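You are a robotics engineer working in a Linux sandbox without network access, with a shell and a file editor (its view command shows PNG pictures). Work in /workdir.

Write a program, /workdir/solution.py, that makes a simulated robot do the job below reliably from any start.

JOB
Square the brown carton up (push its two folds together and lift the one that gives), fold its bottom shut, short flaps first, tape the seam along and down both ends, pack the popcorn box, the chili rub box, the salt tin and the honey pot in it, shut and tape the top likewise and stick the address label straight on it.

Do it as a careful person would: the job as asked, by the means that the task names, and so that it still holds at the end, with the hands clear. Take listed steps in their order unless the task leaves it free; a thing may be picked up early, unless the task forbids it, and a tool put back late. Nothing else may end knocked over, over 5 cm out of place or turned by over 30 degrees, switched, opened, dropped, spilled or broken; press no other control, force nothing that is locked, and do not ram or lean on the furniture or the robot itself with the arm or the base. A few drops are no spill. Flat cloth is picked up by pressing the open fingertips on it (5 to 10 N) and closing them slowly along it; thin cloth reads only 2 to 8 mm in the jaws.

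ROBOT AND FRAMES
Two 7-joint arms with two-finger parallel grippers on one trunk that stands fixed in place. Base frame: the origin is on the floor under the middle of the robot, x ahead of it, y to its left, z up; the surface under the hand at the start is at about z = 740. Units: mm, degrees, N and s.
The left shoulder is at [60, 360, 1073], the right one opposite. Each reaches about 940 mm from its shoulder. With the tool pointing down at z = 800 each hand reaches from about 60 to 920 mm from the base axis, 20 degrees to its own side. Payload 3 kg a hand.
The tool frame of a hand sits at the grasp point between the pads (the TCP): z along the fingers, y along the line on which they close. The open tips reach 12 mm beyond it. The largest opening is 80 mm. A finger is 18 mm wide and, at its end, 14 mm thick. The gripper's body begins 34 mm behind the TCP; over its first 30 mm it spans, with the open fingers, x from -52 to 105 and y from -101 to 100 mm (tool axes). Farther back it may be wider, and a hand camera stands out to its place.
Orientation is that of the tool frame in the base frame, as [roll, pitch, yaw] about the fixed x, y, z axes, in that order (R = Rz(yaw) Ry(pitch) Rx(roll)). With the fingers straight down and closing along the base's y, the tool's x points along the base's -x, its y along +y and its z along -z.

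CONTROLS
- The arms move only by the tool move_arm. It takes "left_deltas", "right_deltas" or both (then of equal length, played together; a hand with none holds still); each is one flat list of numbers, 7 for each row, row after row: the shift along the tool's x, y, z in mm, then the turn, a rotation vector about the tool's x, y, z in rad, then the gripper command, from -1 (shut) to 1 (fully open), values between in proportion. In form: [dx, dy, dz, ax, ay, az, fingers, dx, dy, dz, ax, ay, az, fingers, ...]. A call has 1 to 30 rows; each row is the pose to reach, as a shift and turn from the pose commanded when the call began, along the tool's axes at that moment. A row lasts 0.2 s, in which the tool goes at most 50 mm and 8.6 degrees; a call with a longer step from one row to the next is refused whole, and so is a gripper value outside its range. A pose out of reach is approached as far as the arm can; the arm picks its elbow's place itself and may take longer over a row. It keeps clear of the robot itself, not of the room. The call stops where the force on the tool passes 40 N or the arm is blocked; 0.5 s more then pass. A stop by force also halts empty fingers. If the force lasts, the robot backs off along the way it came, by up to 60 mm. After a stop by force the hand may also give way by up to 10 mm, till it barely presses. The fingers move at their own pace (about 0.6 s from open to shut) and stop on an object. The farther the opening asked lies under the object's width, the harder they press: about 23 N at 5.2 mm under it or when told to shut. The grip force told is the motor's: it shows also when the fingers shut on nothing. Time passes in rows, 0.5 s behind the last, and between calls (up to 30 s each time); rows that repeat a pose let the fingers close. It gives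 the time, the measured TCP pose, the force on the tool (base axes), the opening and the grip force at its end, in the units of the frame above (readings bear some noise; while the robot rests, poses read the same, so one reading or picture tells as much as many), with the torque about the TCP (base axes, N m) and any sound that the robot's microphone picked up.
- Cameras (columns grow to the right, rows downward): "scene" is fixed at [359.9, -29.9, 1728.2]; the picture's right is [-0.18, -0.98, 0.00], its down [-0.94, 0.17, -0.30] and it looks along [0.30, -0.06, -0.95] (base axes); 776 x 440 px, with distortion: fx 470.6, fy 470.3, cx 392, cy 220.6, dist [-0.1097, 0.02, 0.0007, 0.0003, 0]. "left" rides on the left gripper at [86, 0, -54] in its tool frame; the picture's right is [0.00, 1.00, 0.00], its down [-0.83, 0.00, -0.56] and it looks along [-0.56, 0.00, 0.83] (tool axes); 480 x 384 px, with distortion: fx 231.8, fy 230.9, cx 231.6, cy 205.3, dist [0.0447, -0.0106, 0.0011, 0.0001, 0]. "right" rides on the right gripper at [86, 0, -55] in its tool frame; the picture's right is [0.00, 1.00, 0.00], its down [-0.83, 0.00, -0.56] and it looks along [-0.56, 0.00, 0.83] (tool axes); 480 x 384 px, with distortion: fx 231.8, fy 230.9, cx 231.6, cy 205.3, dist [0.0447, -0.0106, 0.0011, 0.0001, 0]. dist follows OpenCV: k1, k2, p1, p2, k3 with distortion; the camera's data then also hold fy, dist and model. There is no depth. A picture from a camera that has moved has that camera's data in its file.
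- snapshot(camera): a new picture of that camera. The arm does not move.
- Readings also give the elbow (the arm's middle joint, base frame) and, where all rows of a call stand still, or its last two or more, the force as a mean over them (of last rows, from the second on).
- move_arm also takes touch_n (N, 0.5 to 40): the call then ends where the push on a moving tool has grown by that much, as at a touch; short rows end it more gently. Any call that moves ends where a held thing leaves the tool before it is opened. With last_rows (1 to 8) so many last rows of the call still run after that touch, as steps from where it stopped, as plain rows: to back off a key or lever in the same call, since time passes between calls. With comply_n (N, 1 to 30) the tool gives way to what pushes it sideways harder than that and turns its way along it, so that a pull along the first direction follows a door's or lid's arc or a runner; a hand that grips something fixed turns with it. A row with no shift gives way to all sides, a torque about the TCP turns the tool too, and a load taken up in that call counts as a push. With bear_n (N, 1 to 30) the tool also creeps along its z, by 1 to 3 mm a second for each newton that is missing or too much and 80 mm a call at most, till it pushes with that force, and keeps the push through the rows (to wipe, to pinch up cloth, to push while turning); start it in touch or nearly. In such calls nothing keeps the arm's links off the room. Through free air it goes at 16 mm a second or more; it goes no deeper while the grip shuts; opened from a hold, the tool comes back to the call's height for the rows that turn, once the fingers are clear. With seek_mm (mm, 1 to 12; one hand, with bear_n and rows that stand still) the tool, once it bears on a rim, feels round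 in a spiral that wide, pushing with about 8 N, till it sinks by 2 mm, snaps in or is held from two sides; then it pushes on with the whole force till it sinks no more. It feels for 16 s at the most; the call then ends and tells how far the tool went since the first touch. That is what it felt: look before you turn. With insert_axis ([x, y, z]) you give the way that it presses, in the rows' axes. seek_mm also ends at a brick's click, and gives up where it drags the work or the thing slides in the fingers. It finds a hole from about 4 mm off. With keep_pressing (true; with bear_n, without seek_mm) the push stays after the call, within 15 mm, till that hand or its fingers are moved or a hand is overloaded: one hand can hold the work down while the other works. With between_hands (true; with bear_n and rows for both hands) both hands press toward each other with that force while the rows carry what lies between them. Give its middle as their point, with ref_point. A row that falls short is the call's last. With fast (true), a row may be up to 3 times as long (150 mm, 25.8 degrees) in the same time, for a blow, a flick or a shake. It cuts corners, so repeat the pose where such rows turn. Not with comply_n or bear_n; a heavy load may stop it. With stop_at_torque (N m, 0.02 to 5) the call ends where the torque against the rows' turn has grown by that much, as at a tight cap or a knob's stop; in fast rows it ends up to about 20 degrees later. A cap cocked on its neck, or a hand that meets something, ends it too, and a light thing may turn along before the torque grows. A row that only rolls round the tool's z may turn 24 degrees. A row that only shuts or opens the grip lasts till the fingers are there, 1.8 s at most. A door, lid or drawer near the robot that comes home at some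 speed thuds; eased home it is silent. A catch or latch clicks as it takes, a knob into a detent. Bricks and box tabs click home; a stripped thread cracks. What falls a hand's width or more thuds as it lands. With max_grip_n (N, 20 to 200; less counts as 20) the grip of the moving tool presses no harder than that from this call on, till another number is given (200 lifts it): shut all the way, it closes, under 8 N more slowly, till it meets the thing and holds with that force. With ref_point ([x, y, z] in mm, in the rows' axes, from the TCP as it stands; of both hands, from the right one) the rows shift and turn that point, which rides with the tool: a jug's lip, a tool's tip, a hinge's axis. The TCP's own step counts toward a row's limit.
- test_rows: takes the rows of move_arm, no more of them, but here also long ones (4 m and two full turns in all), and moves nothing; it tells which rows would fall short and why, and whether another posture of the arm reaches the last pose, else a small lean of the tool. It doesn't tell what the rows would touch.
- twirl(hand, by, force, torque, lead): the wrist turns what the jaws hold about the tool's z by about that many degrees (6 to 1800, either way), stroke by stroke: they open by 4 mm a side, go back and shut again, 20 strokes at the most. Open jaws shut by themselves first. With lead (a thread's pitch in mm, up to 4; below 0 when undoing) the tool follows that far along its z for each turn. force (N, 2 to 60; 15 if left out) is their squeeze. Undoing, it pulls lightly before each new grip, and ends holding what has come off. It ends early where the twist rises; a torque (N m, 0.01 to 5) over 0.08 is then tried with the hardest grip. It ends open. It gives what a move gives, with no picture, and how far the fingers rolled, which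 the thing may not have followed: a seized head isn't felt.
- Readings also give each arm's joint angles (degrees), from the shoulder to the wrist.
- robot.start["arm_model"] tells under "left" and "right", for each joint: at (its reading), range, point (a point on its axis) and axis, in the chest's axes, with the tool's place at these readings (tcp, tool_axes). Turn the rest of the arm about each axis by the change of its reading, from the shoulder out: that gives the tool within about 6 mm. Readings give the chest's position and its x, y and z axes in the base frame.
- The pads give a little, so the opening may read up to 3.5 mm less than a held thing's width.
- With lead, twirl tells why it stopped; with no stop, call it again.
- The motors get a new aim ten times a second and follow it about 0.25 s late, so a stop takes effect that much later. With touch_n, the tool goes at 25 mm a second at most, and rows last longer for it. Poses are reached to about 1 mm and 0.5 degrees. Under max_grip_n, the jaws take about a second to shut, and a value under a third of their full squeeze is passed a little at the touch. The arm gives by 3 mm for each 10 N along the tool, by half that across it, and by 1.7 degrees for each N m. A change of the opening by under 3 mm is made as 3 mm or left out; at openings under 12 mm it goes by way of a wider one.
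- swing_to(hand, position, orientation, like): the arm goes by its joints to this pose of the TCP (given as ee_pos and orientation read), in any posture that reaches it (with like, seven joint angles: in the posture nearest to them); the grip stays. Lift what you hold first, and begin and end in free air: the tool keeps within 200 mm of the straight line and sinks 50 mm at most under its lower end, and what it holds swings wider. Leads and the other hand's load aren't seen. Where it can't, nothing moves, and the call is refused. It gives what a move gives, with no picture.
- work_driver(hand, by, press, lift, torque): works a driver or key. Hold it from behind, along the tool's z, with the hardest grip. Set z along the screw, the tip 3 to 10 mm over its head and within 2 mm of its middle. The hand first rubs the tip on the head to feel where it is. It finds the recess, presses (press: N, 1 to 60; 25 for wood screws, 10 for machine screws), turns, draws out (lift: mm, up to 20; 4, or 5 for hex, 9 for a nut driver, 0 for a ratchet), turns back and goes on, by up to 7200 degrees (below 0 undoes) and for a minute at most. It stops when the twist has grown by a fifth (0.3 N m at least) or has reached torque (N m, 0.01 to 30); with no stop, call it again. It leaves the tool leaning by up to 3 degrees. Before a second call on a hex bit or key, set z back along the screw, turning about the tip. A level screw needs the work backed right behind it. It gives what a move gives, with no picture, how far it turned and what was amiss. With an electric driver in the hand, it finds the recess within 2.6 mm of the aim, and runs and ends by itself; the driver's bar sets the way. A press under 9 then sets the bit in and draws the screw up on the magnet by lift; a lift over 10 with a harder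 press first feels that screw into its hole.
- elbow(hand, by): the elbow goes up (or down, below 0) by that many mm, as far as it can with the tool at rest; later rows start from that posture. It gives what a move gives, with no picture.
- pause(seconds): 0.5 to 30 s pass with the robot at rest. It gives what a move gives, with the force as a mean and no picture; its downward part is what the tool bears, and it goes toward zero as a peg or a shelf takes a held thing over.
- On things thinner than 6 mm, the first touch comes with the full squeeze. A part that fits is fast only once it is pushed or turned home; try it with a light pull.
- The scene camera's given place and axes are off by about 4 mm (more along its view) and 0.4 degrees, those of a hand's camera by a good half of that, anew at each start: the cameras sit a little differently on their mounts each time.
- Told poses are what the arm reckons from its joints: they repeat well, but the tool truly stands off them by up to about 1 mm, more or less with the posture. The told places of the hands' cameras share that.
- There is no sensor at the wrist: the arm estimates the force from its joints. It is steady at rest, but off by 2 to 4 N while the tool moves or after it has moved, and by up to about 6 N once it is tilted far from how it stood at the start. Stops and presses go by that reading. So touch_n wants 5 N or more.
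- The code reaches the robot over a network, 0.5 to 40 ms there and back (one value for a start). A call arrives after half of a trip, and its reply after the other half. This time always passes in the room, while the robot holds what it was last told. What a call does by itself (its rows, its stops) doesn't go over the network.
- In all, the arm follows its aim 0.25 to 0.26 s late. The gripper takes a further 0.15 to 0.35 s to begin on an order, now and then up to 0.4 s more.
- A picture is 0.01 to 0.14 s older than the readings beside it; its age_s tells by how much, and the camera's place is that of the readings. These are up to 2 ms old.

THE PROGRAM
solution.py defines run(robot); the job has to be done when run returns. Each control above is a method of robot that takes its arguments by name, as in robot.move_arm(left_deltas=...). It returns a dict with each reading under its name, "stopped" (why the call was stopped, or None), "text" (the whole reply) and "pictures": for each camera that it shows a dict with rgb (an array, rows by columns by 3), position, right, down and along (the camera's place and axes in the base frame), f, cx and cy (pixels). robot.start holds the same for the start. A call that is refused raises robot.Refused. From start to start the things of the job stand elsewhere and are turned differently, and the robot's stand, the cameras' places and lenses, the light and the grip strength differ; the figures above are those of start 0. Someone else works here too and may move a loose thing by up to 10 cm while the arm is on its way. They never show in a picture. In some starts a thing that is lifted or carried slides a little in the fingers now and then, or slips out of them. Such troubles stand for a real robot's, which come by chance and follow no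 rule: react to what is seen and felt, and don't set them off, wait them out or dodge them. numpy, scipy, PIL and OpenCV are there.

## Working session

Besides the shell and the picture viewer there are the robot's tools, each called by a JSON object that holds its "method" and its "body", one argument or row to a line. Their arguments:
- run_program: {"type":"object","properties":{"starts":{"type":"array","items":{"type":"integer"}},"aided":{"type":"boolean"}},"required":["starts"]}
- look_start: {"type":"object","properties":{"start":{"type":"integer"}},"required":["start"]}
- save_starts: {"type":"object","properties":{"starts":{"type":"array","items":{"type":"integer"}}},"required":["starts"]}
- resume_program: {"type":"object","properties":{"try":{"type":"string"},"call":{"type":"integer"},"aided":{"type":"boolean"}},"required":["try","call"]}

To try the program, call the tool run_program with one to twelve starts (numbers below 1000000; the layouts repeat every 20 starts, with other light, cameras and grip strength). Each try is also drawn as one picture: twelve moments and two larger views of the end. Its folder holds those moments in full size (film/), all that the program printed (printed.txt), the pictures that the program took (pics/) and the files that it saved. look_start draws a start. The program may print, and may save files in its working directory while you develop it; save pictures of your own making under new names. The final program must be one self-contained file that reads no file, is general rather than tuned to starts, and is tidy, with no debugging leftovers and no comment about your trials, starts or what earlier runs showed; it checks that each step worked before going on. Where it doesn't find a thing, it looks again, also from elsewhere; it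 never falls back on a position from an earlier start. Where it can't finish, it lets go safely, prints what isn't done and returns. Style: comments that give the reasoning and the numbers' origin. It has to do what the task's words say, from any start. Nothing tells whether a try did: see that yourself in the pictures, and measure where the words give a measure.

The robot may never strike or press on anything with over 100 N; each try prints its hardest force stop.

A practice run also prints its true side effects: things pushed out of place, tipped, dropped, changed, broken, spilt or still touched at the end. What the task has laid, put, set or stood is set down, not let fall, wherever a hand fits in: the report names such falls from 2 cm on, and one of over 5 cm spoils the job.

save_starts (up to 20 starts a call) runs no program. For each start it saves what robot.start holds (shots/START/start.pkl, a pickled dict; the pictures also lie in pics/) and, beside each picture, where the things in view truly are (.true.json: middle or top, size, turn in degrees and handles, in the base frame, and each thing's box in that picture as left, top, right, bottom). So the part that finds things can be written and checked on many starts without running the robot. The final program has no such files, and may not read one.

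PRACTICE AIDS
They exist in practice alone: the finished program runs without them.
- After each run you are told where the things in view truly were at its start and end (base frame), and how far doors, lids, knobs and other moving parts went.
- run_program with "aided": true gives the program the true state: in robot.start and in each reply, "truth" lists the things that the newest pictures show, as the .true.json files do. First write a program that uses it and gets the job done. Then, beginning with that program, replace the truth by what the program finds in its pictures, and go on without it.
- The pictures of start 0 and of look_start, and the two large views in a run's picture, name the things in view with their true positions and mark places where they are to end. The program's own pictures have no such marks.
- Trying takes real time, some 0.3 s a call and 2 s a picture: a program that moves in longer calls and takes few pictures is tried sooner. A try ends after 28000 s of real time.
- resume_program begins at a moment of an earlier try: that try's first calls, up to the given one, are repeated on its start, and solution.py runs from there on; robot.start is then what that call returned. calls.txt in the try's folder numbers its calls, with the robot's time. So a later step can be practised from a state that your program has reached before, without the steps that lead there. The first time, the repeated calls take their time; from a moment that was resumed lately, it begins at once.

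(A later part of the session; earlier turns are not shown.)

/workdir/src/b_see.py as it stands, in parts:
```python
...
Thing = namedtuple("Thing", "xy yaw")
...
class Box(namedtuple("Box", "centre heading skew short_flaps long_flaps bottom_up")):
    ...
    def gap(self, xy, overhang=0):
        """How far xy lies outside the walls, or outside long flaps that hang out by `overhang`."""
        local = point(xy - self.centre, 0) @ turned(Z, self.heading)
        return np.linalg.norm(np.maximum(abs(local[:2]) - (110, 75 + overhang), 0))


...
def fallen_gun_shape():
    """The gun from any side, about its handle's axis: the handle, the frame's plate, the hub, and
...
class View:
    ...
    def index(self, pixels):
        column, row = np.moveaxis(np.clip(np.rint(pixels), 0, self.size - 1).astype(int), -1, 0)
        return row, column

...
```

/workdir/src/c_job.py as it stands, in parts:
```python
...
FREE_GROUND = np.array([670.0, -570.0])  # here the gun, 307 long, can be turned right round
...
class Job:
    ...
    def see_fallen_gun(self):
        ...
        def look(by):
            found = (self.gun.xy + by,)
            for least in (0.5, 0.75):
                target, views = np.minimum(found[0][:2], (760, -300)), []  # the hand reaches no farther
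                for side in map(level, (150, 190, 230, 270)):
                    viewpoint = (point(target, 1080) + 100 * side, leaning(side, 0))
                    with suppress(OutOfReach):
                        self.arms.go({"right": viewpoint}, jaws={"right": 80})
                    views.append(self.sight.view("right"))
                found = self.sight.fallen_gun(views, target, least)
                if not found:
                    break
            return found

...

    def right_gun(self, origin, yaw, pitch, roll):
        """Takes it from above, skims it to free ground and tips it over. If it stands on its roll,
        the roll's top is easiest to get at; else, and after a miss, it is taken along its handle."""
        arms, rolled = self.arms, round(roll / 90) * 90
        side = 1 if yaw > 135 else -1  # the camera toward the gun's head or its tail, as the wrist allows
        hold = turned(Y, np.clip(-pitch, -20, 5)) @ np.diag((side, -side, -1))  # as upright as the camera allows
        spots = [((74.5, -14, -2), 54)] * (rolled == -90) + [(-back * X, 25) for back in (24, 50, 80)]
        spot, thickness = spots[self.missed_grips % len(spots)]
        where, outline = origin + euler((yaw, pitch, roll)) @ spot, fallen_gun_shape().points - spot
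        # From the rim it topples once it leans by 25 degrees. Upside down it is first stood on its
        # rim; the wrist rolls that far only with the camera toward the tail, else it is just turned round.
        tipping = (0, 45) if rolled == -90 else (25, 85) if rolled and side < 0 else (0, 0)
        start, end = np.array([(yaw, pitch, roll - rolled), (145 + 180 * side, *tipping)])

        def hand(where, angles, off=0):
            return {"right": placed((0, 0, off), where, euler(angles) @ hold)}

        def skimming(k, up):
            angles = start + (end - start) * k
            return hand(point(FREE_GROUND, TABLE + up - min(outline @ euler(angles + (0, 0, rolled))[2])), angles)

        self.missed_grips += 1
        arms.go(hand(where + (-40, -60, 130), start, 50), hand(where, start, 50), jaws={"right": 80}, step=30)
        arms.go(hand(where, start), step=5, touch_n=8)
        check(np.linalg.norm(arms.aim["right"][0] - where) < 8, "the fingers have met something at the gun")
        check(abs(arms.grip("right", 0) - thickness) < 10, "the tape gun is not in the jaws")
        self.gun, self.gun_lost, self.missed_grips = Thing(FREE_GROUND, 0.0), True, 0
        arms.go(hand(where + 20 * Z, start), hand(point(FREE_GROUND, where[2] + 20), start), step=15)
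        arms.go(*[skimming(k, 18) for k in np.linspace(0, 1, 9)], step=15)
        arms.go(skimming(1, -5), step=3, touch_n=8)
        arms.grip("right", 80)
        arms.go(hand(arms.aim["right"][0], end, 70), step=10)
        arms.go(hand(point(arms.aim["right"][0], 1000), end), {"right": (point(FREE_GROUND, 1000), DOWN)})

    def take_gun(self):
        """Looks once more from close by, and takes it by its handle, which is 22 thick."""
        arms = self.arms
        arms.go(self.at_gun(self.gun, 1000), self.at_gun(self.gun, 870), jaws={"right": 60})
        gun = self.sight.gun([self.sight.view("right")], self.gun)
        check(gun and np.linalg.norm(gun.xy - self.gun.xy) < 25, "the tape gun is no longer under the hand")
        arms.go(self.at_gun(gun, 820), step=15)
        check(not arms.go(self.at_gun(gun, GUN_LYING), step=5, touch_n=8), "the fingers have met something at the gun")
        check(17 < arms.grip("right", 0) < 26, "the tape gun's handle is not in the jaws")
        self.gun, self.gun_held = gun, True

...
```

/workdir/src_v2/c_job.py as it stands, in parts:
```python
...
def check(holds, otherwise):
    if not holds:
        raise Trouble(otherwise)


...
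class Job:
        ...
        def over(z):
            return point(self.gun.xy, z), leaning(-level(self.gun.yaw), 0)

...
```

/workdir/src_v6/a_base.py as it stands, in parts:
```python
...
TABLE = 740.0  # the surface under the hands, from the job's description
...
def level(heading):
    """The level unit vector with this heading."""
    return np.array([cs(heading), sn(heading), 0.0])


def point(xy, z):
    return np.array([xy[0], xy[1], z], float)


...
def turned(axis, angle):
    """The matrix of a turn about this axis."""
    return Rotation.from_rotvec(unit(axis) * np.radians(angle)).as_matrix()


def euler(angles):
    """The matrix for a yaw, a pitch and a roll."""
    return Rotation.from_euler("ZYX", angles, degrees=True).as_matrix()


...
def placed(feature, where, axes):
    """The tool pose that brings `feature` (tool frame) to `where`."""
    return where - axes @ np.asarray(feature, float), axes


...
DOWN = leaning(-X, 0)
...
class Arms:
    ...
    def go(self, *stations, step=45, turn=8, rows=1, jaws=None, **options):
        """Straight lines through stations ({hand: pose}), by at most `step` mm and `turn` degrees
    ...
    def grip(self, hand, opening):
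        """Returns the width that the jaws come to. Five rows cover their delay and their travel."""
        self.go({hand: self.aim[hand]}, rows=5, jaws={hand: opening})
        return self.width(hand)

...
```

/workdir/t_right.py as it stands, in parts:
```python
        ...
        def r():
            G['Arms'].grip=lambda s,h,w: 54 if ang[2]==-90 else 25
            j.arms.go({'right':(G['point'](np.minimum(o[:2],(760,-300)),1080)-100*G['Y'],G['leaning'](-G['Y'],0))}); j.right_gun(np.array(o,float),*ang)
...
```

```bash
cd /workdir && sed -n 450,870p src/c_job.py
```

```text
        self.box, self.taped = Box(FLIP_AT, 0.0, 0.0, (0, 0), (0, 0), False), False
        # With no flaps under it, it now stands 76 lower.
        arms.go(*[both(FLIP_AT, 0, 90 - 70 * k, half, 90 + 15 * k, 180) for k in np.linspace(0, 1, 6)[1:]])
        arms.go(both(FLIP_AT, 0, -66, half, 105, 180), step=18)
        arms.go(both(FLIP_AT, 0, -76, half, 105, 180), step=3)
        arms.go(both(FLIP_AT, 0, -76, 100, 105, 180), step=4)
        arms.go(both(FLIP_AT, 0, 10, 135, 105, 180))
        arms.go({hand: (point(FLIP_AT, 1040) + 230 * side, leaning(-X, 0)) for hand, side in sides(Y)})

    def pull_box(self, goal, heading):
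        """Slides the carton by an upright flap: the right one or, if that hangs out, the near one."""
        arms, box = self.arms, self.box
        side, distance = (-90, 77) if box.long_flaps[1] > -25 else (180, 112)

        def hand(k, up=0):
            outward = box.heading + (heading - box.heading) * k + side
            centre = point(box.centre + (goal - box.centre) * k, box.rim + 60 + up)
            return {"right": (centre + distance * level(outward), leaning(level(outward - 90), 0))}

        arms.go({"left": (arms.aim["left"][0] + 120 * Y, arms.aim["left"][1]), **hand(0, 90)}, jaws={"right": 80})
        arms.go(hand(0), step=20)
        check(1 < arms.grip("right", 0) < 7, "the flap is not in the jaws")
        arms.go(*[hand(k / 12) for k in range(1, 13)])
        self.box = box._replace(centre=goal, heading=heading)
        arms.grip("right", 60)
        arms.go(hand(1, 90))

    def hold_flaps(self, seam, along):
        """Presses both long flaps shut with 20 N. Returns how far up the fingers then are."""
        arms = self.arms
        arms.go(seam.hold_both(along, 130), jaws={"left": 80})
        arms.go(seam.hold_both(along, 56), step=20)
        up = arms.feel(partial(seam.hold_both, along), (50, *range(-9, -22, -2)), lambda: arms.force("left")[2], 20)
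        check(up is not None, "the flaps are not under the left hand")
        return up

    def slide_box(self, goal, heading):
        """With its flaps folded, the carton is slid under the fingers that press them."""
        self.arms.go(RIGHT_ASIDE)
        up = self.hold_flaps(Seam(self.box), 40)
        self.box = self.box._replace(centre=goal, heading=heading)
        self.arms.go(Seam(self.box).hold_both(40, up), step=8, turn=2)
        self.arms.go(Seam(self.box).hold_both(40, 130), step=20)

    # ------------------------------------------------------------------ taping
    # The roller touches an end wall at along = 122 either way, and the top at up = 12. Each leg of
    # tape goes 50 down its end, nearly half the wall, as the leaflet shows.
    def allow_for_sag(self, seam):
        seam.sag = self.sight.gun_sag()
        check(seam.sag < 15, "the tape gun has turned in the jaws")

    def stick_tape(self, seam):
        """The tape sticks from about 4.5 N on. Across the gun's handle that is all that a weak grip
        bears before the jaws are pried open; they resist a quick push more. So the far leg is laid
        in three short strokes, each begun with such a push. Tape that sticks is heard to unwind."""
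        arms, gun = self.arms, seam.gun
        arms.go(*self.raising_gun(self.gun))
        self.allow_for_sag(seam)
        arms.go(gun(-146, -47, 6, 125), gun(-143, -47, -4), step=35)
        self.allow_for_sag(seam)
        arms.sounds.clear()
        for up in (-47, -35, -23):
            arms.go(gun(-133, up, -10), step=8)
            arms.go(gun(-105, up, -10))
            arms.go(gun(-105, up + 12, -10), step=4)
        check("rip" in arms.sounds, "the tape does not stick to the carton's end")
        # A roller that is pressed into a corner jams, so it goes round with a few mm to spare.
        arms.go(gun(-119, -8, -10), gun(-123, 5, -10), gun(-121, 14, -10), gun(-113, 20, -5), rows=3)

    def run_tape(self, seam):
        """Rolls along the top with 7 N or more. Once the tape holds the flaps, at the middle, the
        left hand gets out of the gun's way and goes on holding the carton from the side."""
        arms, gun = self.arms, seam.gun
        press = arms.feel(lambda up: gun(-104, up, 0), (22, 18, 15, 12, 9, 7, 5, 3), lambda: arms.force("right")[2], 7)
        check(press is not None, "the roller does not meet the carton's top")
        seam.roller[0] -= max(0, press - 9)  # an early touch tells how far the gun has slid out of the jaws
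        press = min(press, 9)
        arms.go(gun(8, press, 0), step=6)
        self.box = self.box._replace(long_flaps=(90, 90))
        arms.go(seam.hold_both(85, 20), step=6)
        arms.go(seam.hold_both(150, 100), seam.hold_side(80, 60), seam.hold_side(25))
        held = arms.feel(seam.hold_side, (15, -6, -9, -11, -13, -15, -17), lambda: arms.force("left")[2], 16)
        check(held is not None, "the left hand does not meet the carton's top")
        arms.go(*[gun(along, press + up, tilt) for along, up, tilt in (
            (40, 0, 5), (60, 0, 10), (80, 2, 10), (100, 3, 10), (112, 4, 15), (122, 4, 15))],
            gun(132, 6, 30), gun(134, -5, 55), gun(131, -10, 88), rows=3)

    def cut_tape(self, seam):
        """Rolls down the near end, with the handle level so that the push goes straight through it.
        Then the gun is tipped back till its blade, which meets the wall at a tilt of about 40, is
        heard to cut. If it has not, the tape parts as the gun is drawn off."""
        arms, gun = self.arms, seam.gun
        # A weak grip gives before 8 N are reached, so each 0.1 mm that the jaws are pried counts as 1 N.
        wall = arms.feel(lambda along: gun(along, -10, 88), (128, *range(123, 108, -1)),
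                         lambda: arms.force("right") @ seam.run + 10 * arms.width("right"), 8)
        check(wall is not None, "the roller does not meet the carton's near end")
        arms.go(gun(wall, -47, 88), step=4)
        arms.sounds.clear()
        arms.go(*[gun(wall + 3 * k, -47, 88 - 38 * k) for k in np.linspace(0, 1, 9)[1:]])
        for along, tilt in ((2, 42), (0, 38), (-2, 34), (-4, 30), (-6, 26)):
            arms.go(gun(wall + along, -47, tilt), step=4, turn=3)
            if "snap" in arms.sounds:
                break
        arms.go(gun(145, -47, tilt), gun(180, -40, 30), step=5)
        arms.go(gun(180, -30, 15, 140), step=20)
        check("snap" in arms.sounds, "the tape is not cut")

    def see_tape(self):
        """Whether tape runs along the seam and, as seen from beyond each end, 35 or more down it."""
        arms, seam = self.arms, Seam(self.see_box())
        along = seam.top + np.outer(np.arange(-100, 101, 10), seam.run)
        on_top = any(view.shows_tape(along, seam.left) for view in self.views)
        above, ends = dict(arms.aim), dict(sides(seam.run))
        arms.go({hand: (seam.top + 200 * ends[hand] + 70 * side + 80 * Z, leaning(side, 12))
                 for hand, side in sides(seam.left)})
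        legs = [self.sight.view(hand).shows_tape(seam.top + 110 * end - np.outer(range(15, 36, 5), Z), seam.left)
                for hand, end in ends.items()]
        arms.go(above)
        return on_top and all(legs)

    def tape_seam(self, gun_to):
        """The left hand holds flaps and carton down against the roller's push and the tape's pull."""
        arms, seam = self.arms, Seam(self.box)
        self.hold_flaps(seam, 85)
        self.take_gun()
        self.stick_tape(seam)
        self.run_tape(seam)
        self.cut_tape(seam)
        self.taped = True
        arms.go(seam.hold_side(120))
        arms.go(*reversed(self.raising_gun(gun_to)))
        self.lay_gun(gun_to)

    # ------------------------------------------------------------------ packing
    def see_good(self, name):
        """The search takes in the board, all within 100 of it, and the way to the carton."""
        self.arms.go(RIGHT_ASIDE)
        return self.see_thing("left", (np.array([705.0, 5.0, 990.0]), reaching(0, 15)),
                              lambda views, expected: self.sight.good(views, name, expected, 200),
                              Thing(np.array([755.0, 60.0]), 0.0))

    def take_good(self, name, far):
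        """Looks again from close by and once more before the jaws shut, as it may be moved meanwhile."""
        arms, how = self.arms, PACKING[name]

        def at(lying, up):
            away = lying.xy - LEFT_SHOULDER
            arm = np.degrees(np.arctan2(away[1], away[0]))
            # The wrist turns from -55 to 125. A can is taken along the arm's line, or after a miss askew.
            yaw = arm + (0, 40, -15)[self.missed_grips % 3] if lying.good.form == "can" else (lying.yaw + 55) % 180 - 55
            # Each degree of lean along the arm's line reaches 4.2 mm farther, even if it is sideways to the hand.
            lean = max(0, np.linalg.norm(away) - 785) / 4.2
            axes = (reaching(yaw, max(how.pick_lean, lean / cs(yaw - arm))) if yaw - arm < 55
                    else frame(level(arm) * sn(lean) - Z * cs(lean), level(yaw)))
            offset = min(how.grip_offset, lying.good.depth / 2 - 12)
            height = lying.floor + lying.good.height - how.grip_depth + up
            return {"left": (point(lying.xy, height) + offset * level(yaw), axes)}

        arms.go(at(far, 170), at(far, 75))
        lying = self.sight.good(self.views + [self.sight.view("left")], name, far, 24)
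        check(lying, f"the {name} is no longer under the hand")
        arms.go(at(lying, 36), step=12)
        arms.go(at(lying, 0), step=5, touch_n=8)
        down = arms.pose("left")[0][2] < at(lying, 7)["left"][0][2]
        self.missed_grips += not down
        check(down, f"the fingers have met something at the {name}")
        check(self.sight.still_there([self.sight.view("left")], lying), f"the {name} is not between the fingers")
        check(abs(arms.grip("left", 0) - lying.good.width + 1) < 4, f"the {name} is not in the jaws")
        self.good_held, self.missed_grips = at(lying, 0), 0
        arms.shift(left=(990 - arms.aim["left"][0][2]) * Z)
        return lying.good

    def stow_good(self, name, good):
        """Over the short flaps, which stand 920 high, and down till it is felt to rest. If it meets
        something on the way, it is tried again a little to the left."""
        arms, box, how = self.arms, self.box, PACKING[name]

        def in_box(underside, nudge=0):
            across = level(box.heading - 90) * (how.across + nudge)
            return {"left": (point(box.centre, underside + good.height - how.grip_depth) + across,
                             reaching(box.heading - 90, how.place_lean))}

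        arms.go(in_box(955))
        for nudge in (0, -4):
            arms.go(in_box(box.rim + 22, nudge), step=15)
            if not arms.go(in_box(how.floor + 18, nudge), step=5, touch_n=8):
                check(arms.go(in_box(TABLE, nudge), step=2, touch_n=6), f"the {name} finds no rest in the carton")
                break
        check(arms.pose("left")[0][2] + how.grip_depth < box.rim + 2, f"the {name} stands out of the carton")
        arms.grip("left", min(80, good.width + 16))
        self.good_held = None
        arms.go(in_box(955, nudge), step=20)

    def return_good(self):
        arms, (where, axes) = self.arms, self.good_held["left"]
        arms.shift(left=max(0, 990 - arms.aim["left"][0][2]) * Z)
        arms.go({"left": (point(where, 990), axes)}, {"left": (where + 20 * Z, axes)}, step=30)
        arms.go({"left": (where - 4 * Z, axes)}, step=2, touch_n=6)

    # ------------------------------------------------------------------ the label
    def carry_label(self):
        """The label, 114 by 76, juts out of its feeder toward the robot. It is taken by that end,
        peeled off upward and laid, free end first, on the left flap from the seam to the edge."""
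        arms, box = self.arms, self.box
        arms.go(RIGHT_ASIDE)
        label = self.see_thing("left", (np.array([540.0, 110.0, 1010.0]), leaning(Y, 0)),
                               lambda views, expected: self.sight.label(views, expected, FEEDER),
                               Thing(np.array([530.0, 50.0]), 0.0))
        check(label, "the label is not to be seen")
        slant = turned(Y, -max(0, -8 - label.yaw))  # the wrist comes no farther round than to -8 degrees

        def hand(origin, heading, along, up, tilt):
            """The fingers point along the heading, `tilt` below level, one over the other."""
            ahead = level(heading)
            axes = frame(ahead * cs(tilt) - Z * sn(tilt), level(heading + 90))
            return {"left": placed(TIP, origin + ahead * along + Z * up, axes @ slant.T)}

        end = point(label.xy, FEEDER) - 57 * level(label.yaw)
        arms.grip("left", 32)
        arms.swing("left", hand(end, label.yaw, -20, 140, 28)["left"], [50, 23, 0, 142, -125, 50, 75])
        arms.go(hand(end, label.yaw, -30, 50, 28))
        arms.go(hand(end, label.yaw, -22, 18, 28), step=15)
        arms.go(hand(end, label.yaw, 13, 7, 28), step=6)
        arms.grip("left", 0)
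        arms.go(*[hand(end, label.yaw, *at, 28) for at in ((15, 15), (20, 35), (26, 60), (28, 90), (28, 150))], rows=4)
        # Its free end now hangs about 71 ahead of the tips and 70 below them, and sticks where it lands.
        spot = point(box.centre, box.rim + 2) + 36 * level(box.heading + 90)
        arms.go(hand(spot, box.heading, -14, 130, 28))
        arms.go(*[hand(spot, box.heading, *at) for at in ((-14, 78, 28), (-14, 68, 28), (-26, 54, 32), (-34, 40, 38),
                                                          (-39, 30, 42), (-39, 22, 45))], step=4)
        # The lower finger is drawn out from under the glue along its own length.
        arms.grip("left", 16)
        self.label_carried = True
        arms.go(*[hand(spot, box.heading, along, up, 45) for along, up in ((-48, 25), (-58, 32), (-70, 42))], step=3)
        arms.go(hand(spot, box.heading, -90, 70, 45), hand(spot, box.heading, -90, 180, 45))
        arms.swing("left", *REST["left"])

    def see_label(self):
        box = self.see_box()
        return self.sight.label(self.views, Thing(box.centre, box.heading), box.rim + 2)

    def press_label(self, label):
        """Dabs it down at six places, with two fingers and 7 N."""
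        arms, top, across = self.arms, point(label.xy, self.box.rim + 2), level(label.yaw + 90)

        def dab(aside, up):
            return {"left": placed(TIP, top + across * aside + Z * up, leaning(across, 0))}

        arms.go({**dab(0, 60), **RIGHT_ASIDE}, jaws={"left": 60})
        arms.go(dab(0, 12), step=20)
        up = arms.feel(partial(dab, 0), (10, -3, -5, -7, -9), lambda: arms.force("left")[2], 7)
        check(up is not None, "the label is not under the fingers")
        for aside in (22, -22):
            arms.go(dab(0, 10), dab(aside, 10), dab(aside, up), dab(aside, up), dab(aside, 10), step=6)
        arms.go(dab(0, 120))

    # ------------------------------------------------------------------ the steps, each with its check
    # A step goes by the carton's state as last seen, so that it can be repeated after a failure.
    def place_sleeve(self):
        for _ in range(4):
            sleeve = self.see_sleeve()
            if np.linalg.norm(sleeve.fold - SQUARING.fold) < 12 and abs(sleeve.yaw - SQUARING.yaw) < 3.5:
                return
            self.drag_sleeve()
            self.sleeve = SQUARING
        raise Trouble("the flat carton does not follow the fingers")

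    def square_up(self):
        if self.sleeve.ring < 8:
            self.place_sleeve()
            self.pop_sleeve()
            check(self.see_sleeve(ring=16).ring >= 8, "the carton has not opened")
        if self.sleeve.ring < 62:
            self.overbend_sleeve()
            check(self.see_sleeve(ring=80).ring >= 62, "the carton has sprung back")

    def stand_up(self):
        if not self.box:
            self.stand_sleeve()
        self.see_box()

    def bring(self, goal, heading):
        for _ in range(3):
            if self.box.is_at(goal, heading):
                return
            move = self.slide_box if min(self.box.long_flaps) > 25 else self.pull_box
            move(goal, heading)
            self.see_box()
        check(self.box.is_at(goal, heading), "the carton does not follow the hand")

    def shut_short_flaps(self):
        self.fold_short_flaps()
        check(min(self.see_box(skew=0, short_flaps=(90, 90)).short_flaps) > 83, "the short flaps stand up again")

    def shut_long_flaps(self):
        if min(self.box.long_flaps) < -30:
            self.raise_long_flaps()
            check(min(self.see_box(long_flaps=(0, 0)).long_flaps) > -30, "the long flaps hang out again")
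        if max(self.box.long_flaps) < 25:
            self.bring(TAPE_AT, TAPE_HEADING)
        self.fold_long_flaps()
        check(min(self.see_box(long_flaps=(48, 48)).long_flaps) > 35, "the long flaps stand up again")

    def tape(self):
        if self.gun_lost:
            self.move_gun(GUN_REST)
            self.see_box()
        self.bring(TAPE_AT, TAPE_HEADING)
        if not self.taped:
            self.move_gun(GUN_REST)
            self.tape_seam(GUN_REST if self.box.bottom_up else self.gun_home)
        self.taped = self.see_tape()
        check(self.taped, "the tape does not run along the seam and down both ends")

    def turn_over(self):
        if self.box.bottom_up:
            self.flip_box()
        self.see_box()

    def open_wide(self):
        self.bring(PACK_AT, FOLD_HEADING)
        self.splay_long_flaps()
        check(max(self.see_box(long_flaps=(-70, -70)).long_flaps) < -55, "the long flaps stand up again")

    def pack(self, name):
        lying, lost_at = self.see_good(name), self.good_lost_at
        if lost_at is None or self.box.gap(lying.xy if lying else lost_at) > 10:  # else it has slipped into the carton
            if lying and self.box.gap(lying.xy, overhang=75) < 125:  # the hand's body needs that much room
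                self.bring(CLEAR_OF_GOODS, FOLD_HEADING)
                lying = self.see_good(name)
            check(lying, f"the {name} is not to be seen")
            good = self.take_good(name, lying)
            if not self.box.is_at(PACK_AT, FOLD_HEADING):
                self.pull_box(PACK_AT, FOLD_HEADING)
                self.arms.go(RIGHT_ASIDE)
            self.stow_good(name, good)
        self.good_lost_at = None

    def label(self):
        if not self.label_carried:
            self.carry_label()
        label = self.see_label()
        self.label_carried = bool(label)
        check(label, "the label is not on the carton")
        self.press_label(label)
        label = self.see_label()
        check(label and abs(label.yaw - self.box.heading) < 8, "the label does not lie straight")

    # ------------------------------------------------------------------ all of it
    def let_go(self):
        """Sets down what is held, frees both hands and brings them to rest high over the table.
        What has slipped out is to be looked for under the hand."""
        arms = self.arms
        arms.settle()
        slipped = {hand: f"({hand} hand): the held thing left" in arms.now["text"] for hand in HANDS}
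        with suppress(Trouble):
            if self.gun_held and not slipped["right"]:
                arms.shift(right=max(0, 1100 - arms.aim["right"][0][2]) * Z)
                arms.go(GUN_HIGH)
                arms.go(self.at_gun(GUN_REST, 1000), self.at_gun(GUN_REST, GUN_CARRIED), step=25)
                self.lay_gun(GUN_REST)
            if self.good_held and not slipped["left"]:
                self.return_good()
                self.good_held = None
        if self.gun_held:
            self.gun, self.gun_lost = Thing(arms.aim["right"][0][:2], 0.0), True
        if self.good_held:
            self.good_lost_at = arms.aim["left"][0][:2]
        self.gun_held, self.good_held = False, None
        with suppress(Trouble):
            arms.go(dict(arms.aim), rows=4, jaws={hand: min(80, arms.width(hand) + 20) for hand in HANDS})
        for hand in HANDS:
            with suppress(Trouble):  # a leaning hand first backs off along its fingers
                fingers = arms.aim[hand][1][:, 2]
                arms.shift(**{hand: 30 * Z if fingers[2] < -0.9 else 10 * Z - 40 * fingers})
        for hand in HANDS:
            with suppress(Trouble):
                arms.shift(**{hand: max(0, 1080 - arms.aim[hand][0][2]) * Z})
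        for hand, (pose, like) in REST.items():
            with suppress(Trouble):
                arms.swing(hand, pose, like)

    def steps(self):
        def shut(end):
            return [(f"fold the {end}'s short flaps", self.shut_short_flaps),
                    (f"fold the {end}'s long flaps", self.shut_long_flaps), (f"tape the {end}", self.tape)]

        return [("lay the tape gun aside", partial(self.move_gun, GUN_REST)),
                ("square the carton up", self.square_up), ("stand it bottom up", self.stand_up), *shut("bottom"),
                ("turn the carton over", self.turn_over), ("open its top wide", self.open_wide),
                *[(f"pack the {name}", partial(self.pack, name)) for name in PACKING],
                ("look at the packed carton", self.see_box), *shut("top"),
                ("put the tape gun back", lambda: self.move_gun(self.gun_home)), ("stick the label on", self.label)]

    def insist(self, name, step):
        """Gives a step seven tries, with a fresh look at the carton before each new one."""
        for failures in range(7):
            try:
                if failures:
                    self.see_box() if self.box else self.see_sleeve()
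                step()
                return True
            except Trouble as trouble:
                print(f"Trouble as I {name}: {trouble}")
                self.let_go()
        return False

    def run(self):
        steps = self.steps()
        for number, (name, step) in enumerate(steps):
            if not self.insist(name, step):
                print("Not done:", "; ".join(name for name, _ in steps[number:]))
                return
        print("The carton is packed, taped and labelled.")


def run(robot):
    Job(robot).run()
```

```bash
cd /workdir && cat x9.py && cat lg9.sh && ls runs | tail -15 && cat t_right.py && sed -n 1,80p runs/086_start124/log.txt | cut -c1-220
```

```text
TRACE=('right_gun','slide_box')
def experiment(robot):
    import dev,os,re
    j=Job(robot); a=j.arms; x=robot.start['right_ee_pos']; seed=int(abs(x[0]*10+x[1]*7)); rng=np.random.default_rng(seed); dev.log('cwd',os.getcwd(),seed)
    full=seed%4==0
    K=list(rng.permutation([0.88,1.0,1.25,1.5,1.75,2.0,2.3])[:3-full]); back=[rng.choice([0.9,1.0])]; tape_seam=Job.tape_seam; raising=Job.raising_gun
    def drop(stations):
        a.go(*stations,step=35); a.go({'right':a.aim['right']},rows=6,jaws={'right':36})
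        a.now['text']+='(right hand): the held thing left'; raise Trouble('imitated')
    def seam_(self,to):
        seam=Seam(j.box)
        if K and not(full and j.box.bottom_up):
            k=K.pop(); dev.log('drop',k,j.box.bottom_up); j.hold_flaps(seam,85); j.take_gun(); P=j.raising_gun(j.gun)
            if k<=1: drop(P[:1+int(round(8*k))])
            Q=[P[-1],seam.gun(-146,-47,6,125),seam.gun(-143,-47,-4)]; n=int(k-1e-6); p0,p1=Q[n-1]['right'][0],Q[n]['right'][0]
            drop(P+Q[1:n]+[{'right':(p0+(p1-p0)*(k-n),Q[n]['right'][1])}])
        if back and not(full and j.box.bottom_up):
            back.pop(); dev.log('drop back'); j.hold_flaps(seam,85); j.take_gun(); j.stick_tape(seam); j.run_tape(seam); j.cut_tape(seam); j.taped=True
            a.go(seam.hold_side(120)); drop([j.raising_gun(to)[-1]])
        tape_seam(self,to)
    Job.tape_seam=seam_
    for name,step in j.steps()[:17 if full else 6]:
        bad=0
        for n in range(9):
            try:
                if n: j.see_box() if j.box else j.see_sleeve()
                step(); break
            except Trouble as t:
                bad=0 if 'imitated' in str(t) else bad+1
                if bad>=(3 if 'tape' in name else 5) or 'not to be seen' in str(t): print('GIVE UP',name,t); return
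                j.let_go()
    print('ok',full)
for d in runs/$1_start*; do echo "== $d"; grep -E "^drop|fallen|right_gun.*STOP|EXC|LET GO [A-Z][a-z]*[(O]|slide_box" $d/log.txt | grep -v imitated | sed -E 's/right hand out of reach, approached as far as the arm can//; s/^ +(\. )?//; s/\.[0-9]+//g; s/ L \(.*//' | awk '{k=$0; sub(/^[^ ]* [^ ]* /,"",k); sub(/.*TRUE/,"",k); sub(/\[.*/,"",k); if($0~/fallen/){ if(k==last && $0~/None TRUE/ && pn) next; pn=($0~/None TRUE/); last=k}; if($0~/slide_box/){if(ps) next; ps=1} else ps=0; print}' | cut -c1-125; done
085_start114
085_start41
085_start46
085_start47
085_start50
085_start64
085_start71
086_start121
086_start122
086_start123
086_start124
086_start125
086_start126
086_start128
086_start129
from fake import *
cases=[((578,-378,791),(221,-21,-90)),((778,-291,792),(204,-21,-90)),((885,-265,842),(217,45,-90)),((600,-540,790),(173,-20,-90)),((680,-600,850),(-35,25,-90)),((680,-600,769),(179,0,0)),((680,-600,769),(179,0,180)),((640,-700,769),(20,0,180)),((640,-700,790),(20,-20,-90)),((700,-450,790),(90,-20,-90)),((600,-450,790),(270,-20,-90)),((800,-324,792),(267,-21,-90)),((860,-300,792),(220,-21,-90)),((509,-483,792),(-12,-21,-90))]
for o,ang in cases:
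    G=load()
    def state(j,G):
        def r():
            G['Arms'].grip=lambda s,h,w: 54 if ang[2]==-90 else 25
            j.arms.go({'right':(G['point'](np.minimum(o[:2],(760,-300)),1080)-100*G['Y'],G['leaning'](-G['Y'],0))}); j.right_gun(np.array(o,float),*ang)
        j.steps=lambda:[('r',r)]
    out,Q=dry(G,[0],state=state,verbose=0,q0={h:G['REST'][h][1] for h in('left','right')}) if 0 else (None,None)
    try:
        import fake,traceback
        old=traceback.extract_stack
        def ex():
            s=old(); f=traceback.FrameSummary('prog',0,'pre'); return [f]+list(s)
        fake.traceback.extract_stack=ex
        out,Q=dry(G,[0],state=state,verbose=0,q0={h:G['REST'][h][1] for h in('left','right')})
    finally: traceback.extract_stack=old
    print(' ',o,ang,' | '.join(f'{k[:3]} c{v[0]:.0f} m{v[2]:.0f}{v[3]} o{v[4]:.0f}{v[5]}' for k,v in out[0][1].items() if k!='pre'),Q['right'].round())
for up in(True,False):
    G=load()
    def state(j,G):
        j.box=G['Box'](G['TAPE_AT'],10.,0.,(90,90),(48,48),up); P=G['partial']
        j.steps=lambda:[('a',j.see_box),('b',P(j.bring,G['CLEAR_OF_GUN'],10.)),('c',P(j.bring,G['TAPE_AT'],10.)),('d',j.tape)]; j.gun=G['GUN_REST']
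    dry(G,range(4),state=state,label=(513,25,14),q0={h:G['REST'][h][1] for h in('left','right')})
cwd /workdir/runs/086_start124 3207
   mount right (4.2,-2,-1.4)
[2] d1 gun  ((618.1,-541.9),-16.3) ERR (-2.6,-1.6,-1.3) s[0.97]
[4] d2 gun  ((618.7,-541.3),-16.1) ERR (-2,-1,-1.1) s[0.96]
   grip right 22.1 24.9
[13] d3 gun  ((584.7,-713.7),-1) ERR (-2.3,-0.7,-1) s[1.0]
   mount left (1.5,1.2,-1)
[18] d5 sleeve  ((641.1,-64.3),-104.8,1.4) ERR (0.2,1,-0.3,-0.6) s[0.79]
      q (32,38,10,71,4,63,-52) (-37,10,30,114,8,60,-101) aimerr ['(0.1,0,-0.2)', '(-0.1,-0.6,-0.2)']
   feel drag_sleeve -4 (2.8,4.8,8.6)
[28] d6 sleeve  ((554.6,-198.3),-59.2,1.3) ERR (-0.7,3.4,-0.2,-0.7) s[0.76]
      q (36,40,10,68,2,64,-47) (-39,6,27,117,10,60,-108) aimerr ['(0.2,-0.3,0.9)', '(-0.5,-0.1,-0.4)']
   feel pop_sleeve 12 (6.3,11.2,18.7,22.9,27)
[42] d7 sleeve  ((551.3,-196.4),-58.9,13.9) ERR (-1,2.4,0.1,-1.2) s[0.76]
      q (35,40,11,66,1,66,-47) (-38,5,26,116,11,62,-108) aimerr ['(0.4,-0.1,0.6)', '(0.1,0.1,-0)']
[56] d8 sleeve  ((551.8,-197.4),-59.3,88.9) ERR (0.5,2.3,-0.3,0.4) s[0.74]
      q (38,37,5,62,6,72,-50) (-33,2,22,111,12,69,-105) aimerr ['(-0.6,-0.1,-0.4)', '(0.2,-0.5,0.2)']
   grip right 3.2 25.3
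[68] d9 box  ((593.5,-212.7),56.9,-14.2,(0.5,-1.2),(-0.1,-0.4),True) ERR (-0.1,2.1,-0.1,-0.2,0.5,-0.9,-0.2,-0.4) s[0.69]
      q (33,22,5,69,8,82,-53) (-36,-6,31,102,15,84,-97) aimerr ['(0,-0.4,-0.2)', '(0.3,-0.5,0)']
[76] d10 box  ((594.5,-209.7),56.9,-0.3,(89.2,93.4),(0.4,-0),True) ERR (-0.6,1.5,-0.1,-0,0.1,1.2,0.3,-0) s[0.73]
      q (34,21,3,70,8,82,-54) (-36,-6,31,102,15,84,-97) aimerr ['(-0.6,-0.2,-0.4)', '(0.3,0.1,-0.4)']
   grip right 3.2 24.1
[85] d11 box  ((600.5,-213.6),9.9,-0.9,(91.1,94.3),(-0.2,0.1),True) ERR (0.1,1.2,-0.1,-0.2,2.1,2.2,-0.3,0) s[0.82]
      q (33,23,5,67,8,83,-53) (-27,-4,23,101,13,84,-96) aimerr ['(0.2,-0.3,-0.7)', '(0.6,-0.2,0.4)']
[93] d12 box  ((599.3,-212.9),9.8,-0.9,(90,90),(52.1,52.5),True) ERR (-0.1,1.9,-0.2,-0.2,0.9,-2,-0.6,-0.2) s[0.89]
      q (29,23,10,68,6,82,-52) (-30,-4,25,101,14,84,-96) aimerr ['(0.2,0.1,-0.1)', '(0.5,0.3,0)']
[95] d13 gun  ((585.1,-713.5),-0.9) ERR (-1.9,-0.5,-0.9) s[0.99]
drop 2.0 True
   feel hold_flaps -15 (12.8,16.5,18.4,21.4)
[104] d14 gun  ((584.6,-713.3),-0.9) ERR (-2.4,-0.3,-0.9) s[0.98]
   grip right 22.1 24.7
    . [109] drop:1551 L (0.7,2.3,22.1) R (3.1,0.7,-3.2) 78.9 35.9 thud
LET GO Trouble('imitated')
[120] d15 box  ((599,-211.7),9.8,-1,(90,90),(52.5,52.9),True) ERR (-0.2,2.1,-0.2,-0.1,0.9,-2,-0.8,-0.4) s[0.86]
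      q (29,23,10,68,6,82,-52) (-30,-4,26,101,14,84,-96) aimerr ['(0.3,0.3,-0.4)', '(-0.3,0.5,-0.2)']
[129] d16 fallen ((802.7,-125.5,767.4),(-107.6,-0.7,-1.9)) TRUE None [0.7, 0.53, 0.52, 0.41]
[137] d17 fallen ((803,-123.8,766.4),(-107.5,0,-1.4)) TRUE None [0.73, 0.49, 0.51, 0.41]
    . [138] right_gun:865 L (0.3,0.9,0) R (0.3,-1.4,-1.5) 80.0 79.8 
    . [139] right_gun:866 L (0.3,0.6,-0.1) R (0.7,-1.7,0.5) 80.0 79.8 
    . [140] right_gun:868 L (0.3,0.6,-0.2) R (1.1,-0.9,3.6) 80.0 22.1 
   grip right 22.1 25.1
    . [141] right_gun:870 L (-0.2,1.2,0.6) R (-1.1,0.9,-2.3) 80.0 22.1 
    . [142] right_gun:870 L (-0.3,0.7,0.1) R (-0.2,2.2,-3.5) 80.0 22.1 
    . [143] right_gun:871 L (-0.4,0.8,0) R (-1.2,-1.1,-3.8) 80.0 21.9 
   [144] right_gun:872 STOP row 8 (right hand): changed by as much as was asked  
    . [145] right_gun:873 L (-0.4,0.9,0) R (0.7,-1,1) 80.0 80.0 
    . [146] right_gun:874 L (-0.2,0.6,0.3) R (3.2,-1.1,-2.2) 80.0 80.0 
    . [147] right_gun:875 L (0.6,1.8,0.5) R (1.7,-2.5,0.4) 80.0 80.0 
[156] d18 fallen ((689.6,-586,772.2),(-34.8,1.7,-0.6)) TRUE ((691.7,-584.4,769),(-35,0,0)) [0.87, 0.41, 0.55, 0.34]
[164] d19 fallen ((689.5,-586.5,772.6),(-34.8,1.5,-0.5)) TRUE ((691.7,-584.4,769),(-35,0,0)) [0.84, 0.43, 0.4, 0.36]
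[166] d20 gun  ((688.4,-585.1),-35.8) ERR (-3.3,-0.7,-0.8) s[0.95]
   grip right 22.1 25.1
[175] d21 gun  ((585.5,-713.7),-0.6) ERR (-2.5,-0.7,-0.6) s[1.0]
[178] d22 box  None ERR ((482.3,-368.7),-72,0.8,(88.8,91.8),(53.3,53.1),True) s[0.25, 0.46]
      q (28,22,11,69,5,82,-52) (-33,-4,28,101,14,84,-96) aimerr ['(0.3,-0.1,-0.1)', '(0.4,1.3,0.6)']
[181] d23 box  None ERR ((482.3,-368.7),-72,0.8,(88.8,91.8),(53.3,53.1),True) s[0.27, 0.34]
      q (34,26,13,63,3,82,-44) (-41,-11,26,107,17,86,-106) aimerr ['(-0.1,-0.2,-0.9)', '(1.2,0.3,0.2)']
[185] d24 box  None ERR ((482.3,-368.7),-72,0.8,(88.8,91.8),(53.3,53.1),True) s[0.26, 0.33]
      q (34,25,-6,64,13,85,-62) (-30,6,36,91,8,83,-86) aimerr ['(-0.3,-0.3,0.7)', '(0.8,1.1,0.6)']
   [186] watch:762 STOP  ['left hand out of reach, approached as far as the arm can: row 3 (row 3: the arm is stretched; short by 44.0 mm and 0.0 degrees)'] 
[188] d25 box  None ERR ((482.3,-368.7),-72,0.8,(88.8,91.8),(53.3,53.1),True) s[0.24, 0.34]
      q (36,48,-3,26,12,99,-53) (-37,7,29,89,9,87,-98) aimerr ['(0,0,0)', '(0,0,0)']
[191] d26 box  None ERR ((482.3,-368.7),-72,0.8,(88.8,91.8),(53.3,53.1),True) s[0.27, 0.38]
      q (30,1,0,97,11,76,-61) (-33,-15,37,110,21,82,-90) aimerr ['(-0.5,1.3,0.9)', '(-0.9,1.3,1)']
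real 846 cpu 60
```

```bash
cd /workdir && python - <<'E'
p='src/c_job.py'; s=open(p).read()
s=s.replace("for least in (0.5, 0.75):","for least in (0.5, 0.65):  # the carton may hide half of it")
old=s[s.index("    def right_gun("):s.index("    def take_gun(")]
new='''    def right_gun(self, origin, yaw, pitch, roll):
        """Takes it from above, brings it to free ground and tips it over. If it stands on its roll,
        the roll's top is easiest to get at; else, and after a miss, it is taken along its handle."""
        arms, box, rolled, axes = self.arms, self.box, round(roll / 90) * 90, euler((yaw, pitch, roll))
        side = 1 if yaw > 135 else -1  # the camera toward the gun's head or its tail, as the wrist allows
        hold = turned(Y, np.clip(-pitch, -20, 5)) @ np.diag((side, -side, -1))  # as upright as the camera allows

        def cramped(grip):  # the hand's body is 104 wide on each side
            return bool(box) and min(box.gap((origin + axes @ grip[0] + k * level(yaw + 90))[:2])
                                     for k in (-104, 0, 104)) < 25

        grips = [((74.5, -14, -2), 54)] * (rolled == -90) + [(-back * X, 25) for back in (24, 50, 80)]
        spot, thickness = sorted(grips, key=cramped)[self.missed_grips % len(grips)]
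        where, outline = origin + axes @ spot, fallen_gun_shape().points - spot
        # It skims the table, unless it lies behind the carton and has to go over the flaps.
        lift = box.rim + 70 - TABLE if box and where[1] > box.centre[1] - 100 else 20
        # From the rim it topples once it leans by 25 degrees. Upside down it is first stood on its
        # rim; the wrist rolls that far only with the camera toward the tail, else it is just turned round.
        tipping = (0, 45) if rolled == -90 else (25, 85) if rolled and side < 0 else (0, 0)
        start, end = np.array([(yaw, pitch, roll - rolled), (145 + 180 * side, *tipping)])

        def hand(where, angles, off=0):
            return {"right": placed((0, 0, off), where, euler(angles) @ hold)}

        def skimming(k, up):
            angles = start + (end - start) * k
            return hand(point(FREE_GROUND, TABLE + up - min(outline @ euler(angles + (0, 0, rolled))[2])), angles)

        self.missed_grips += 1
        with suppress(OutOfReach):  # higher up, the arm reaches a little less far
            arms.go(hand(point(where - (40, 0, 0), 1000), start, 50), hand(point(where, 970), start, 50),
                    jaws={"right": 80})
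        arms.go(hand(where, start, 50), hand(where, start), step=5, touch_n=8)
        check(np.linalg.norm(arms.aim["right"][0] - where) < 8, "the fingers have met something at the gun")
        check(abs(arms.grip("right", 0) - thickness) < 10, "the tape gun is not in the jaws")
        self.gun, self.gun_lost, self.missed_grips = Thing(FREE_GROUND, 0.0), True, 0
        with suppress(OutOfReach):
            arms.go(hand(where + lift * Z, start), step=15)
        arms.go(hand(point(FREE_GROUND, where[2] + lift), start), step=15)
        arms.go(*[skimming(k, 18) for k in np.linspace(0, 1, 9)], step=15)
        arms.go(skimming(1, -5), step=3, touch_n=8)
        arms.grip("right", 80)
        arms.go(hand(arms.aim["right"][0], end, 70), step=10)
        arms.go(hand(point(arms.aim["right"][0], 1000), end), {"right": (point(FREE_GROUND, 1000), DOWN)})

'''
s=s.replace(old,new); open(p,'w').write(s)
t=open('t_right.py').read()
t=t.replace("((509,-483,792),(-12,-21,-90))]","((509,-483,792),(-12,-21,-90)),((803,-124,767),(252,0,0)),((790,-200,792),(250,-21,-90))]")
t=t.replace("        def r():\n","        def r():\n            j.box=G['Box'](G['TAPE_AT'],10.,0.,(90,90),(48,48),True) if o[1]>-210 else G['Box'](G['CLEAR_OF_GUN'],10.,0.,(90,90),(48,48),True)\n")
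open('t_right.py','w').write(t)
E
export OMP_NUM_THREADS=1; ./mk.sh final; (python t_right.py > /tmp/tr.txt 2>&1 &) ; python t_all.py 2>&1 | tail -40 | cut -c1-200; cat /tmp/tr.txt | cut -c1-220
```

```text
(1, 'overbend_sleeve') [(122, '(24, 12)', 0), (34, 'l4', 0), (8, 'l20feeder', 9)]
(2, 'stand_sleeve') [(218, '(18, 18)', 0), (26, 'r4', 0), (-2, 'r20table', 0)]
(5, 'run_tape') [(21, '(24, 0)', 0), (11, 'r4', 0), (102, 'l20feeder', 12)]
(5, 'cut_tape') [(104, '(45, 16)', 7), (12, 'r4', 0), (102, 'l20feeder', 12)]
(6, 'flip_box') [(142, '(16, 14)', 0), (20, 'l2', 2), (10, 'l25feeder', 12)]
(8, 'take_good') [(413, '(13, 18)', 9), (47, 'l2', 9), (8, 'l18feeder', 15)]
(9, 'take_good') [(443, '(13, 18)', 2), (46, 'l7', 5), (10, 'l12goods', 0)]
(10, 'take_good') [(416, '(13, 18)', 7), (27, 'l2', 9), (14, 'l10goods', 0)]
(10, 'stow_good') [(169, '(13, 18)', 0), (19, 'l4', 0), (55, 'l18table', 0)]
(15, 'run_tape') [(21, '(24, 0)', 0), (16, 'r4', 0), (28, 'l20feeder', 12)]
(15, 'cut_tape') [(111, '(45, 16)', 0), (17, 'r4', 0), (28, 'l20feeder', 12)]
(17, 'carry_label') [(111, '(26, 43)', 13), (16, 'l4', 17), (56, 'l0table', 2)]
  (578, -378, 791) (221, -21, -90) rig c580 m23r2 o34r12table [-50.  24.  36. 101. -16.  60.  -9.]
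Traceback (most recent call last):
  File "/workdir/t_right.py", line 18, in <module>
    out,Q=dry(G,[0],state=state,verbose=0,q0={h:G['REST'][h][1] for h in('left','right')})
          ~~~^^^^^^^^^^^^^^^^^^^^^^^^^^^^^^^^^^^^^^^^^^^^^^^^^^^^^^^^^^^^^^^^^^^^^^^^^^^^^
  File "/workdir/fake.py", line 74, in dry
    nm,s=j.steps()[i]; R.clear(); s(); out.append((nm,dict(R)))
                                  ~^^
  File "/workdir/t_right.py", line 9, in r
    j.arms.go({'right':(G['point'](np.minimum(o[:2],(760,-300)),1080)-100*G['Y'],G['leaning'](-G['Y'],0))}); j.right_gun(np.array(o,float),*ang)
                                                                                                             ~~~~~~~~~~~^^^^^^^^^^^^^^^^^^^^^^^^
  File "prog", line 877, in right_gun
  File "prog", line 109, in check
Trouble: the tape gun is not in the jaws
```

```bash
cd /workdir && sed -i "s/G\['Arms'\].grip=lambda s,h,w: 54 if ang\[2\]==-90 else 25/G['Arms'].grip=lambda s,h,w: type('A',(),{'__sub__':lambda s,o:(print('   th',o,end=''),0)[1]})()/" t_right.py && export OMP_NUM_THREADS=1 && python t_right.py 2>&1 | cut -c1-200; awk 'length>120' solution.py; python -m pyflakes solution.py 2>&1 | head
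```

```text
   th 54  (578, -378, 791) (221, -21, -90) rig c580 m23r2 o34r12table [-50.  24.  36. 101. -16.  60.  -9.]
   th 25  (778, -291, 792) (204, -21, -90) rig c573 m-18r4 o3r1leaf [-50.  24.  35. 101. -16.  60.  -9.]
   th 54  (885, -265, 842) (217, 45, -90) rig c580 m28r6 o-7r0leaf [-44.  23.  28. 101. -12.  59. -11.]
   th 54  (600, -540, 790) (173, -20, -90) rig c580 m21r2 o34r12table [-52.  25.  37. 101. -17.  60.  -8.]
   th 54  (680, -600, 850) (-35, 25, -90) rig c580 m35r4 o32r0table [-27.  21.   9. 101.  -4.  58. -17.]
   th 25  (680, -600, 769) (179, 0, 0) rig c580 m50r2 o52r0table [-28.  21.  10. 101.  -4.  58. -16.]
   th 25  (680, -600, 769) (179, 0, 180) rig c580 m50r2 o49r0table [-28.  21.  10. 101.  -4.  58. -16.]
   th 25  (640, -700, 769) (20, 0, 180) rig c580 m48r4 o21r0table [-19.  20.  -1. 102.   0.  58. -19.]
   th 54  (640, -700, 790) (20, -20, -90) rig c580 m46r4 o34r0table [-13.  21.  -7. 102.   3.  58. -21.]
   th 54  (700, -450, 790) (90, -20, -90) rig c580 m58r2 o34r0table [-11.  21.  -9. 101.   4.  58. -21.]
   th 54  (600, -450, 790) (270, -20, -90) rig c580 m31r2 o34r12table [-46.  23.  30. 101. -13.  59. -11.]
   th 54  (800, -324, 792) (267, -21, -90) rig c580 m31r7 o1r0leaf [-45.  23.  30. 101. -13.  59. -11.]
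   th 54  (860, -300, 792) (220, -21, -90) rig c576 m-13r4 o1r0leaf [-46.  23.  31. 101. -14.  59. -10.]
   th 54  (509, -483, 792) (-12, -21, -90) rig c578 m28r4 o34r0table [-47.  24.  32. 101. -14.  59. -10.]
   th 25  (803, -124, 767) (252, 0, 0) rig c486 m2r4 o-31r0leaf [-21.  20.   2. 102.  -1.  58. -18.]
   th 25  (790, -200, 792) (250, -21, -90) rig c478 m-417r4 o-51r0table [-29.  99.  -7.   6.  32. 152.  -3.]
0 t=7 watch c183 m42l4
1 t=29 slide_box c205 m42l4 | hold_flaps c165 m43l4 | watch c184 m55l4
2 t=51 slide_box c165 m43l4 | hold_flaps c229 m55l7 | watch c174 m41l4
3 t=154 look c214 m41l4 | hold_flaps c192 m47l4 | take_gun c199 m51l7 | stick_tape c57 m33r4 | run_tape c21(24, 0) m11r4 | cut_tape c102 m12r4 | tape_seam c195 m42r4 | lay_gun c350 m58r2 | watch c184 
0 t=7 watch c183 m54l4
1 t=28 slide_box c217 m47l2 | hold_flaps c178 m46l2 | watch c184 m58r4
2 t=50 slide_box c178 m45l2 | hold_flaps c240 m54l2 | watch c177 m54l4
3 t=153 look c214 m55l4 | hold_flaps c194 m48l2 | take_gun c211 m48l2 | stick_tape c59 m28r4 | run_tape c21(24, 0) m16r4 | cut_tape c107 m17r4 | tape_seam c195 m42r4 | lay_gun c295 m58r4 | watch c184 
python3.13: No module named pyflakes
```

```bash
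cd /workdir && sed -i 's/for k in (-104, 0, 104)) < 25/for k in (-104, 0, 104)) < 10/' src/c_job.py && ./mk.sh final && rm -rf src_v7 && cp -r src src_v7 && cp solution.py solution_v7.py && python -c "import solution" && tail -5 solution.py
```

```text
        print("The carton is packed, taped and labelled.")


def run(robot):
    Job(robot).run()
```

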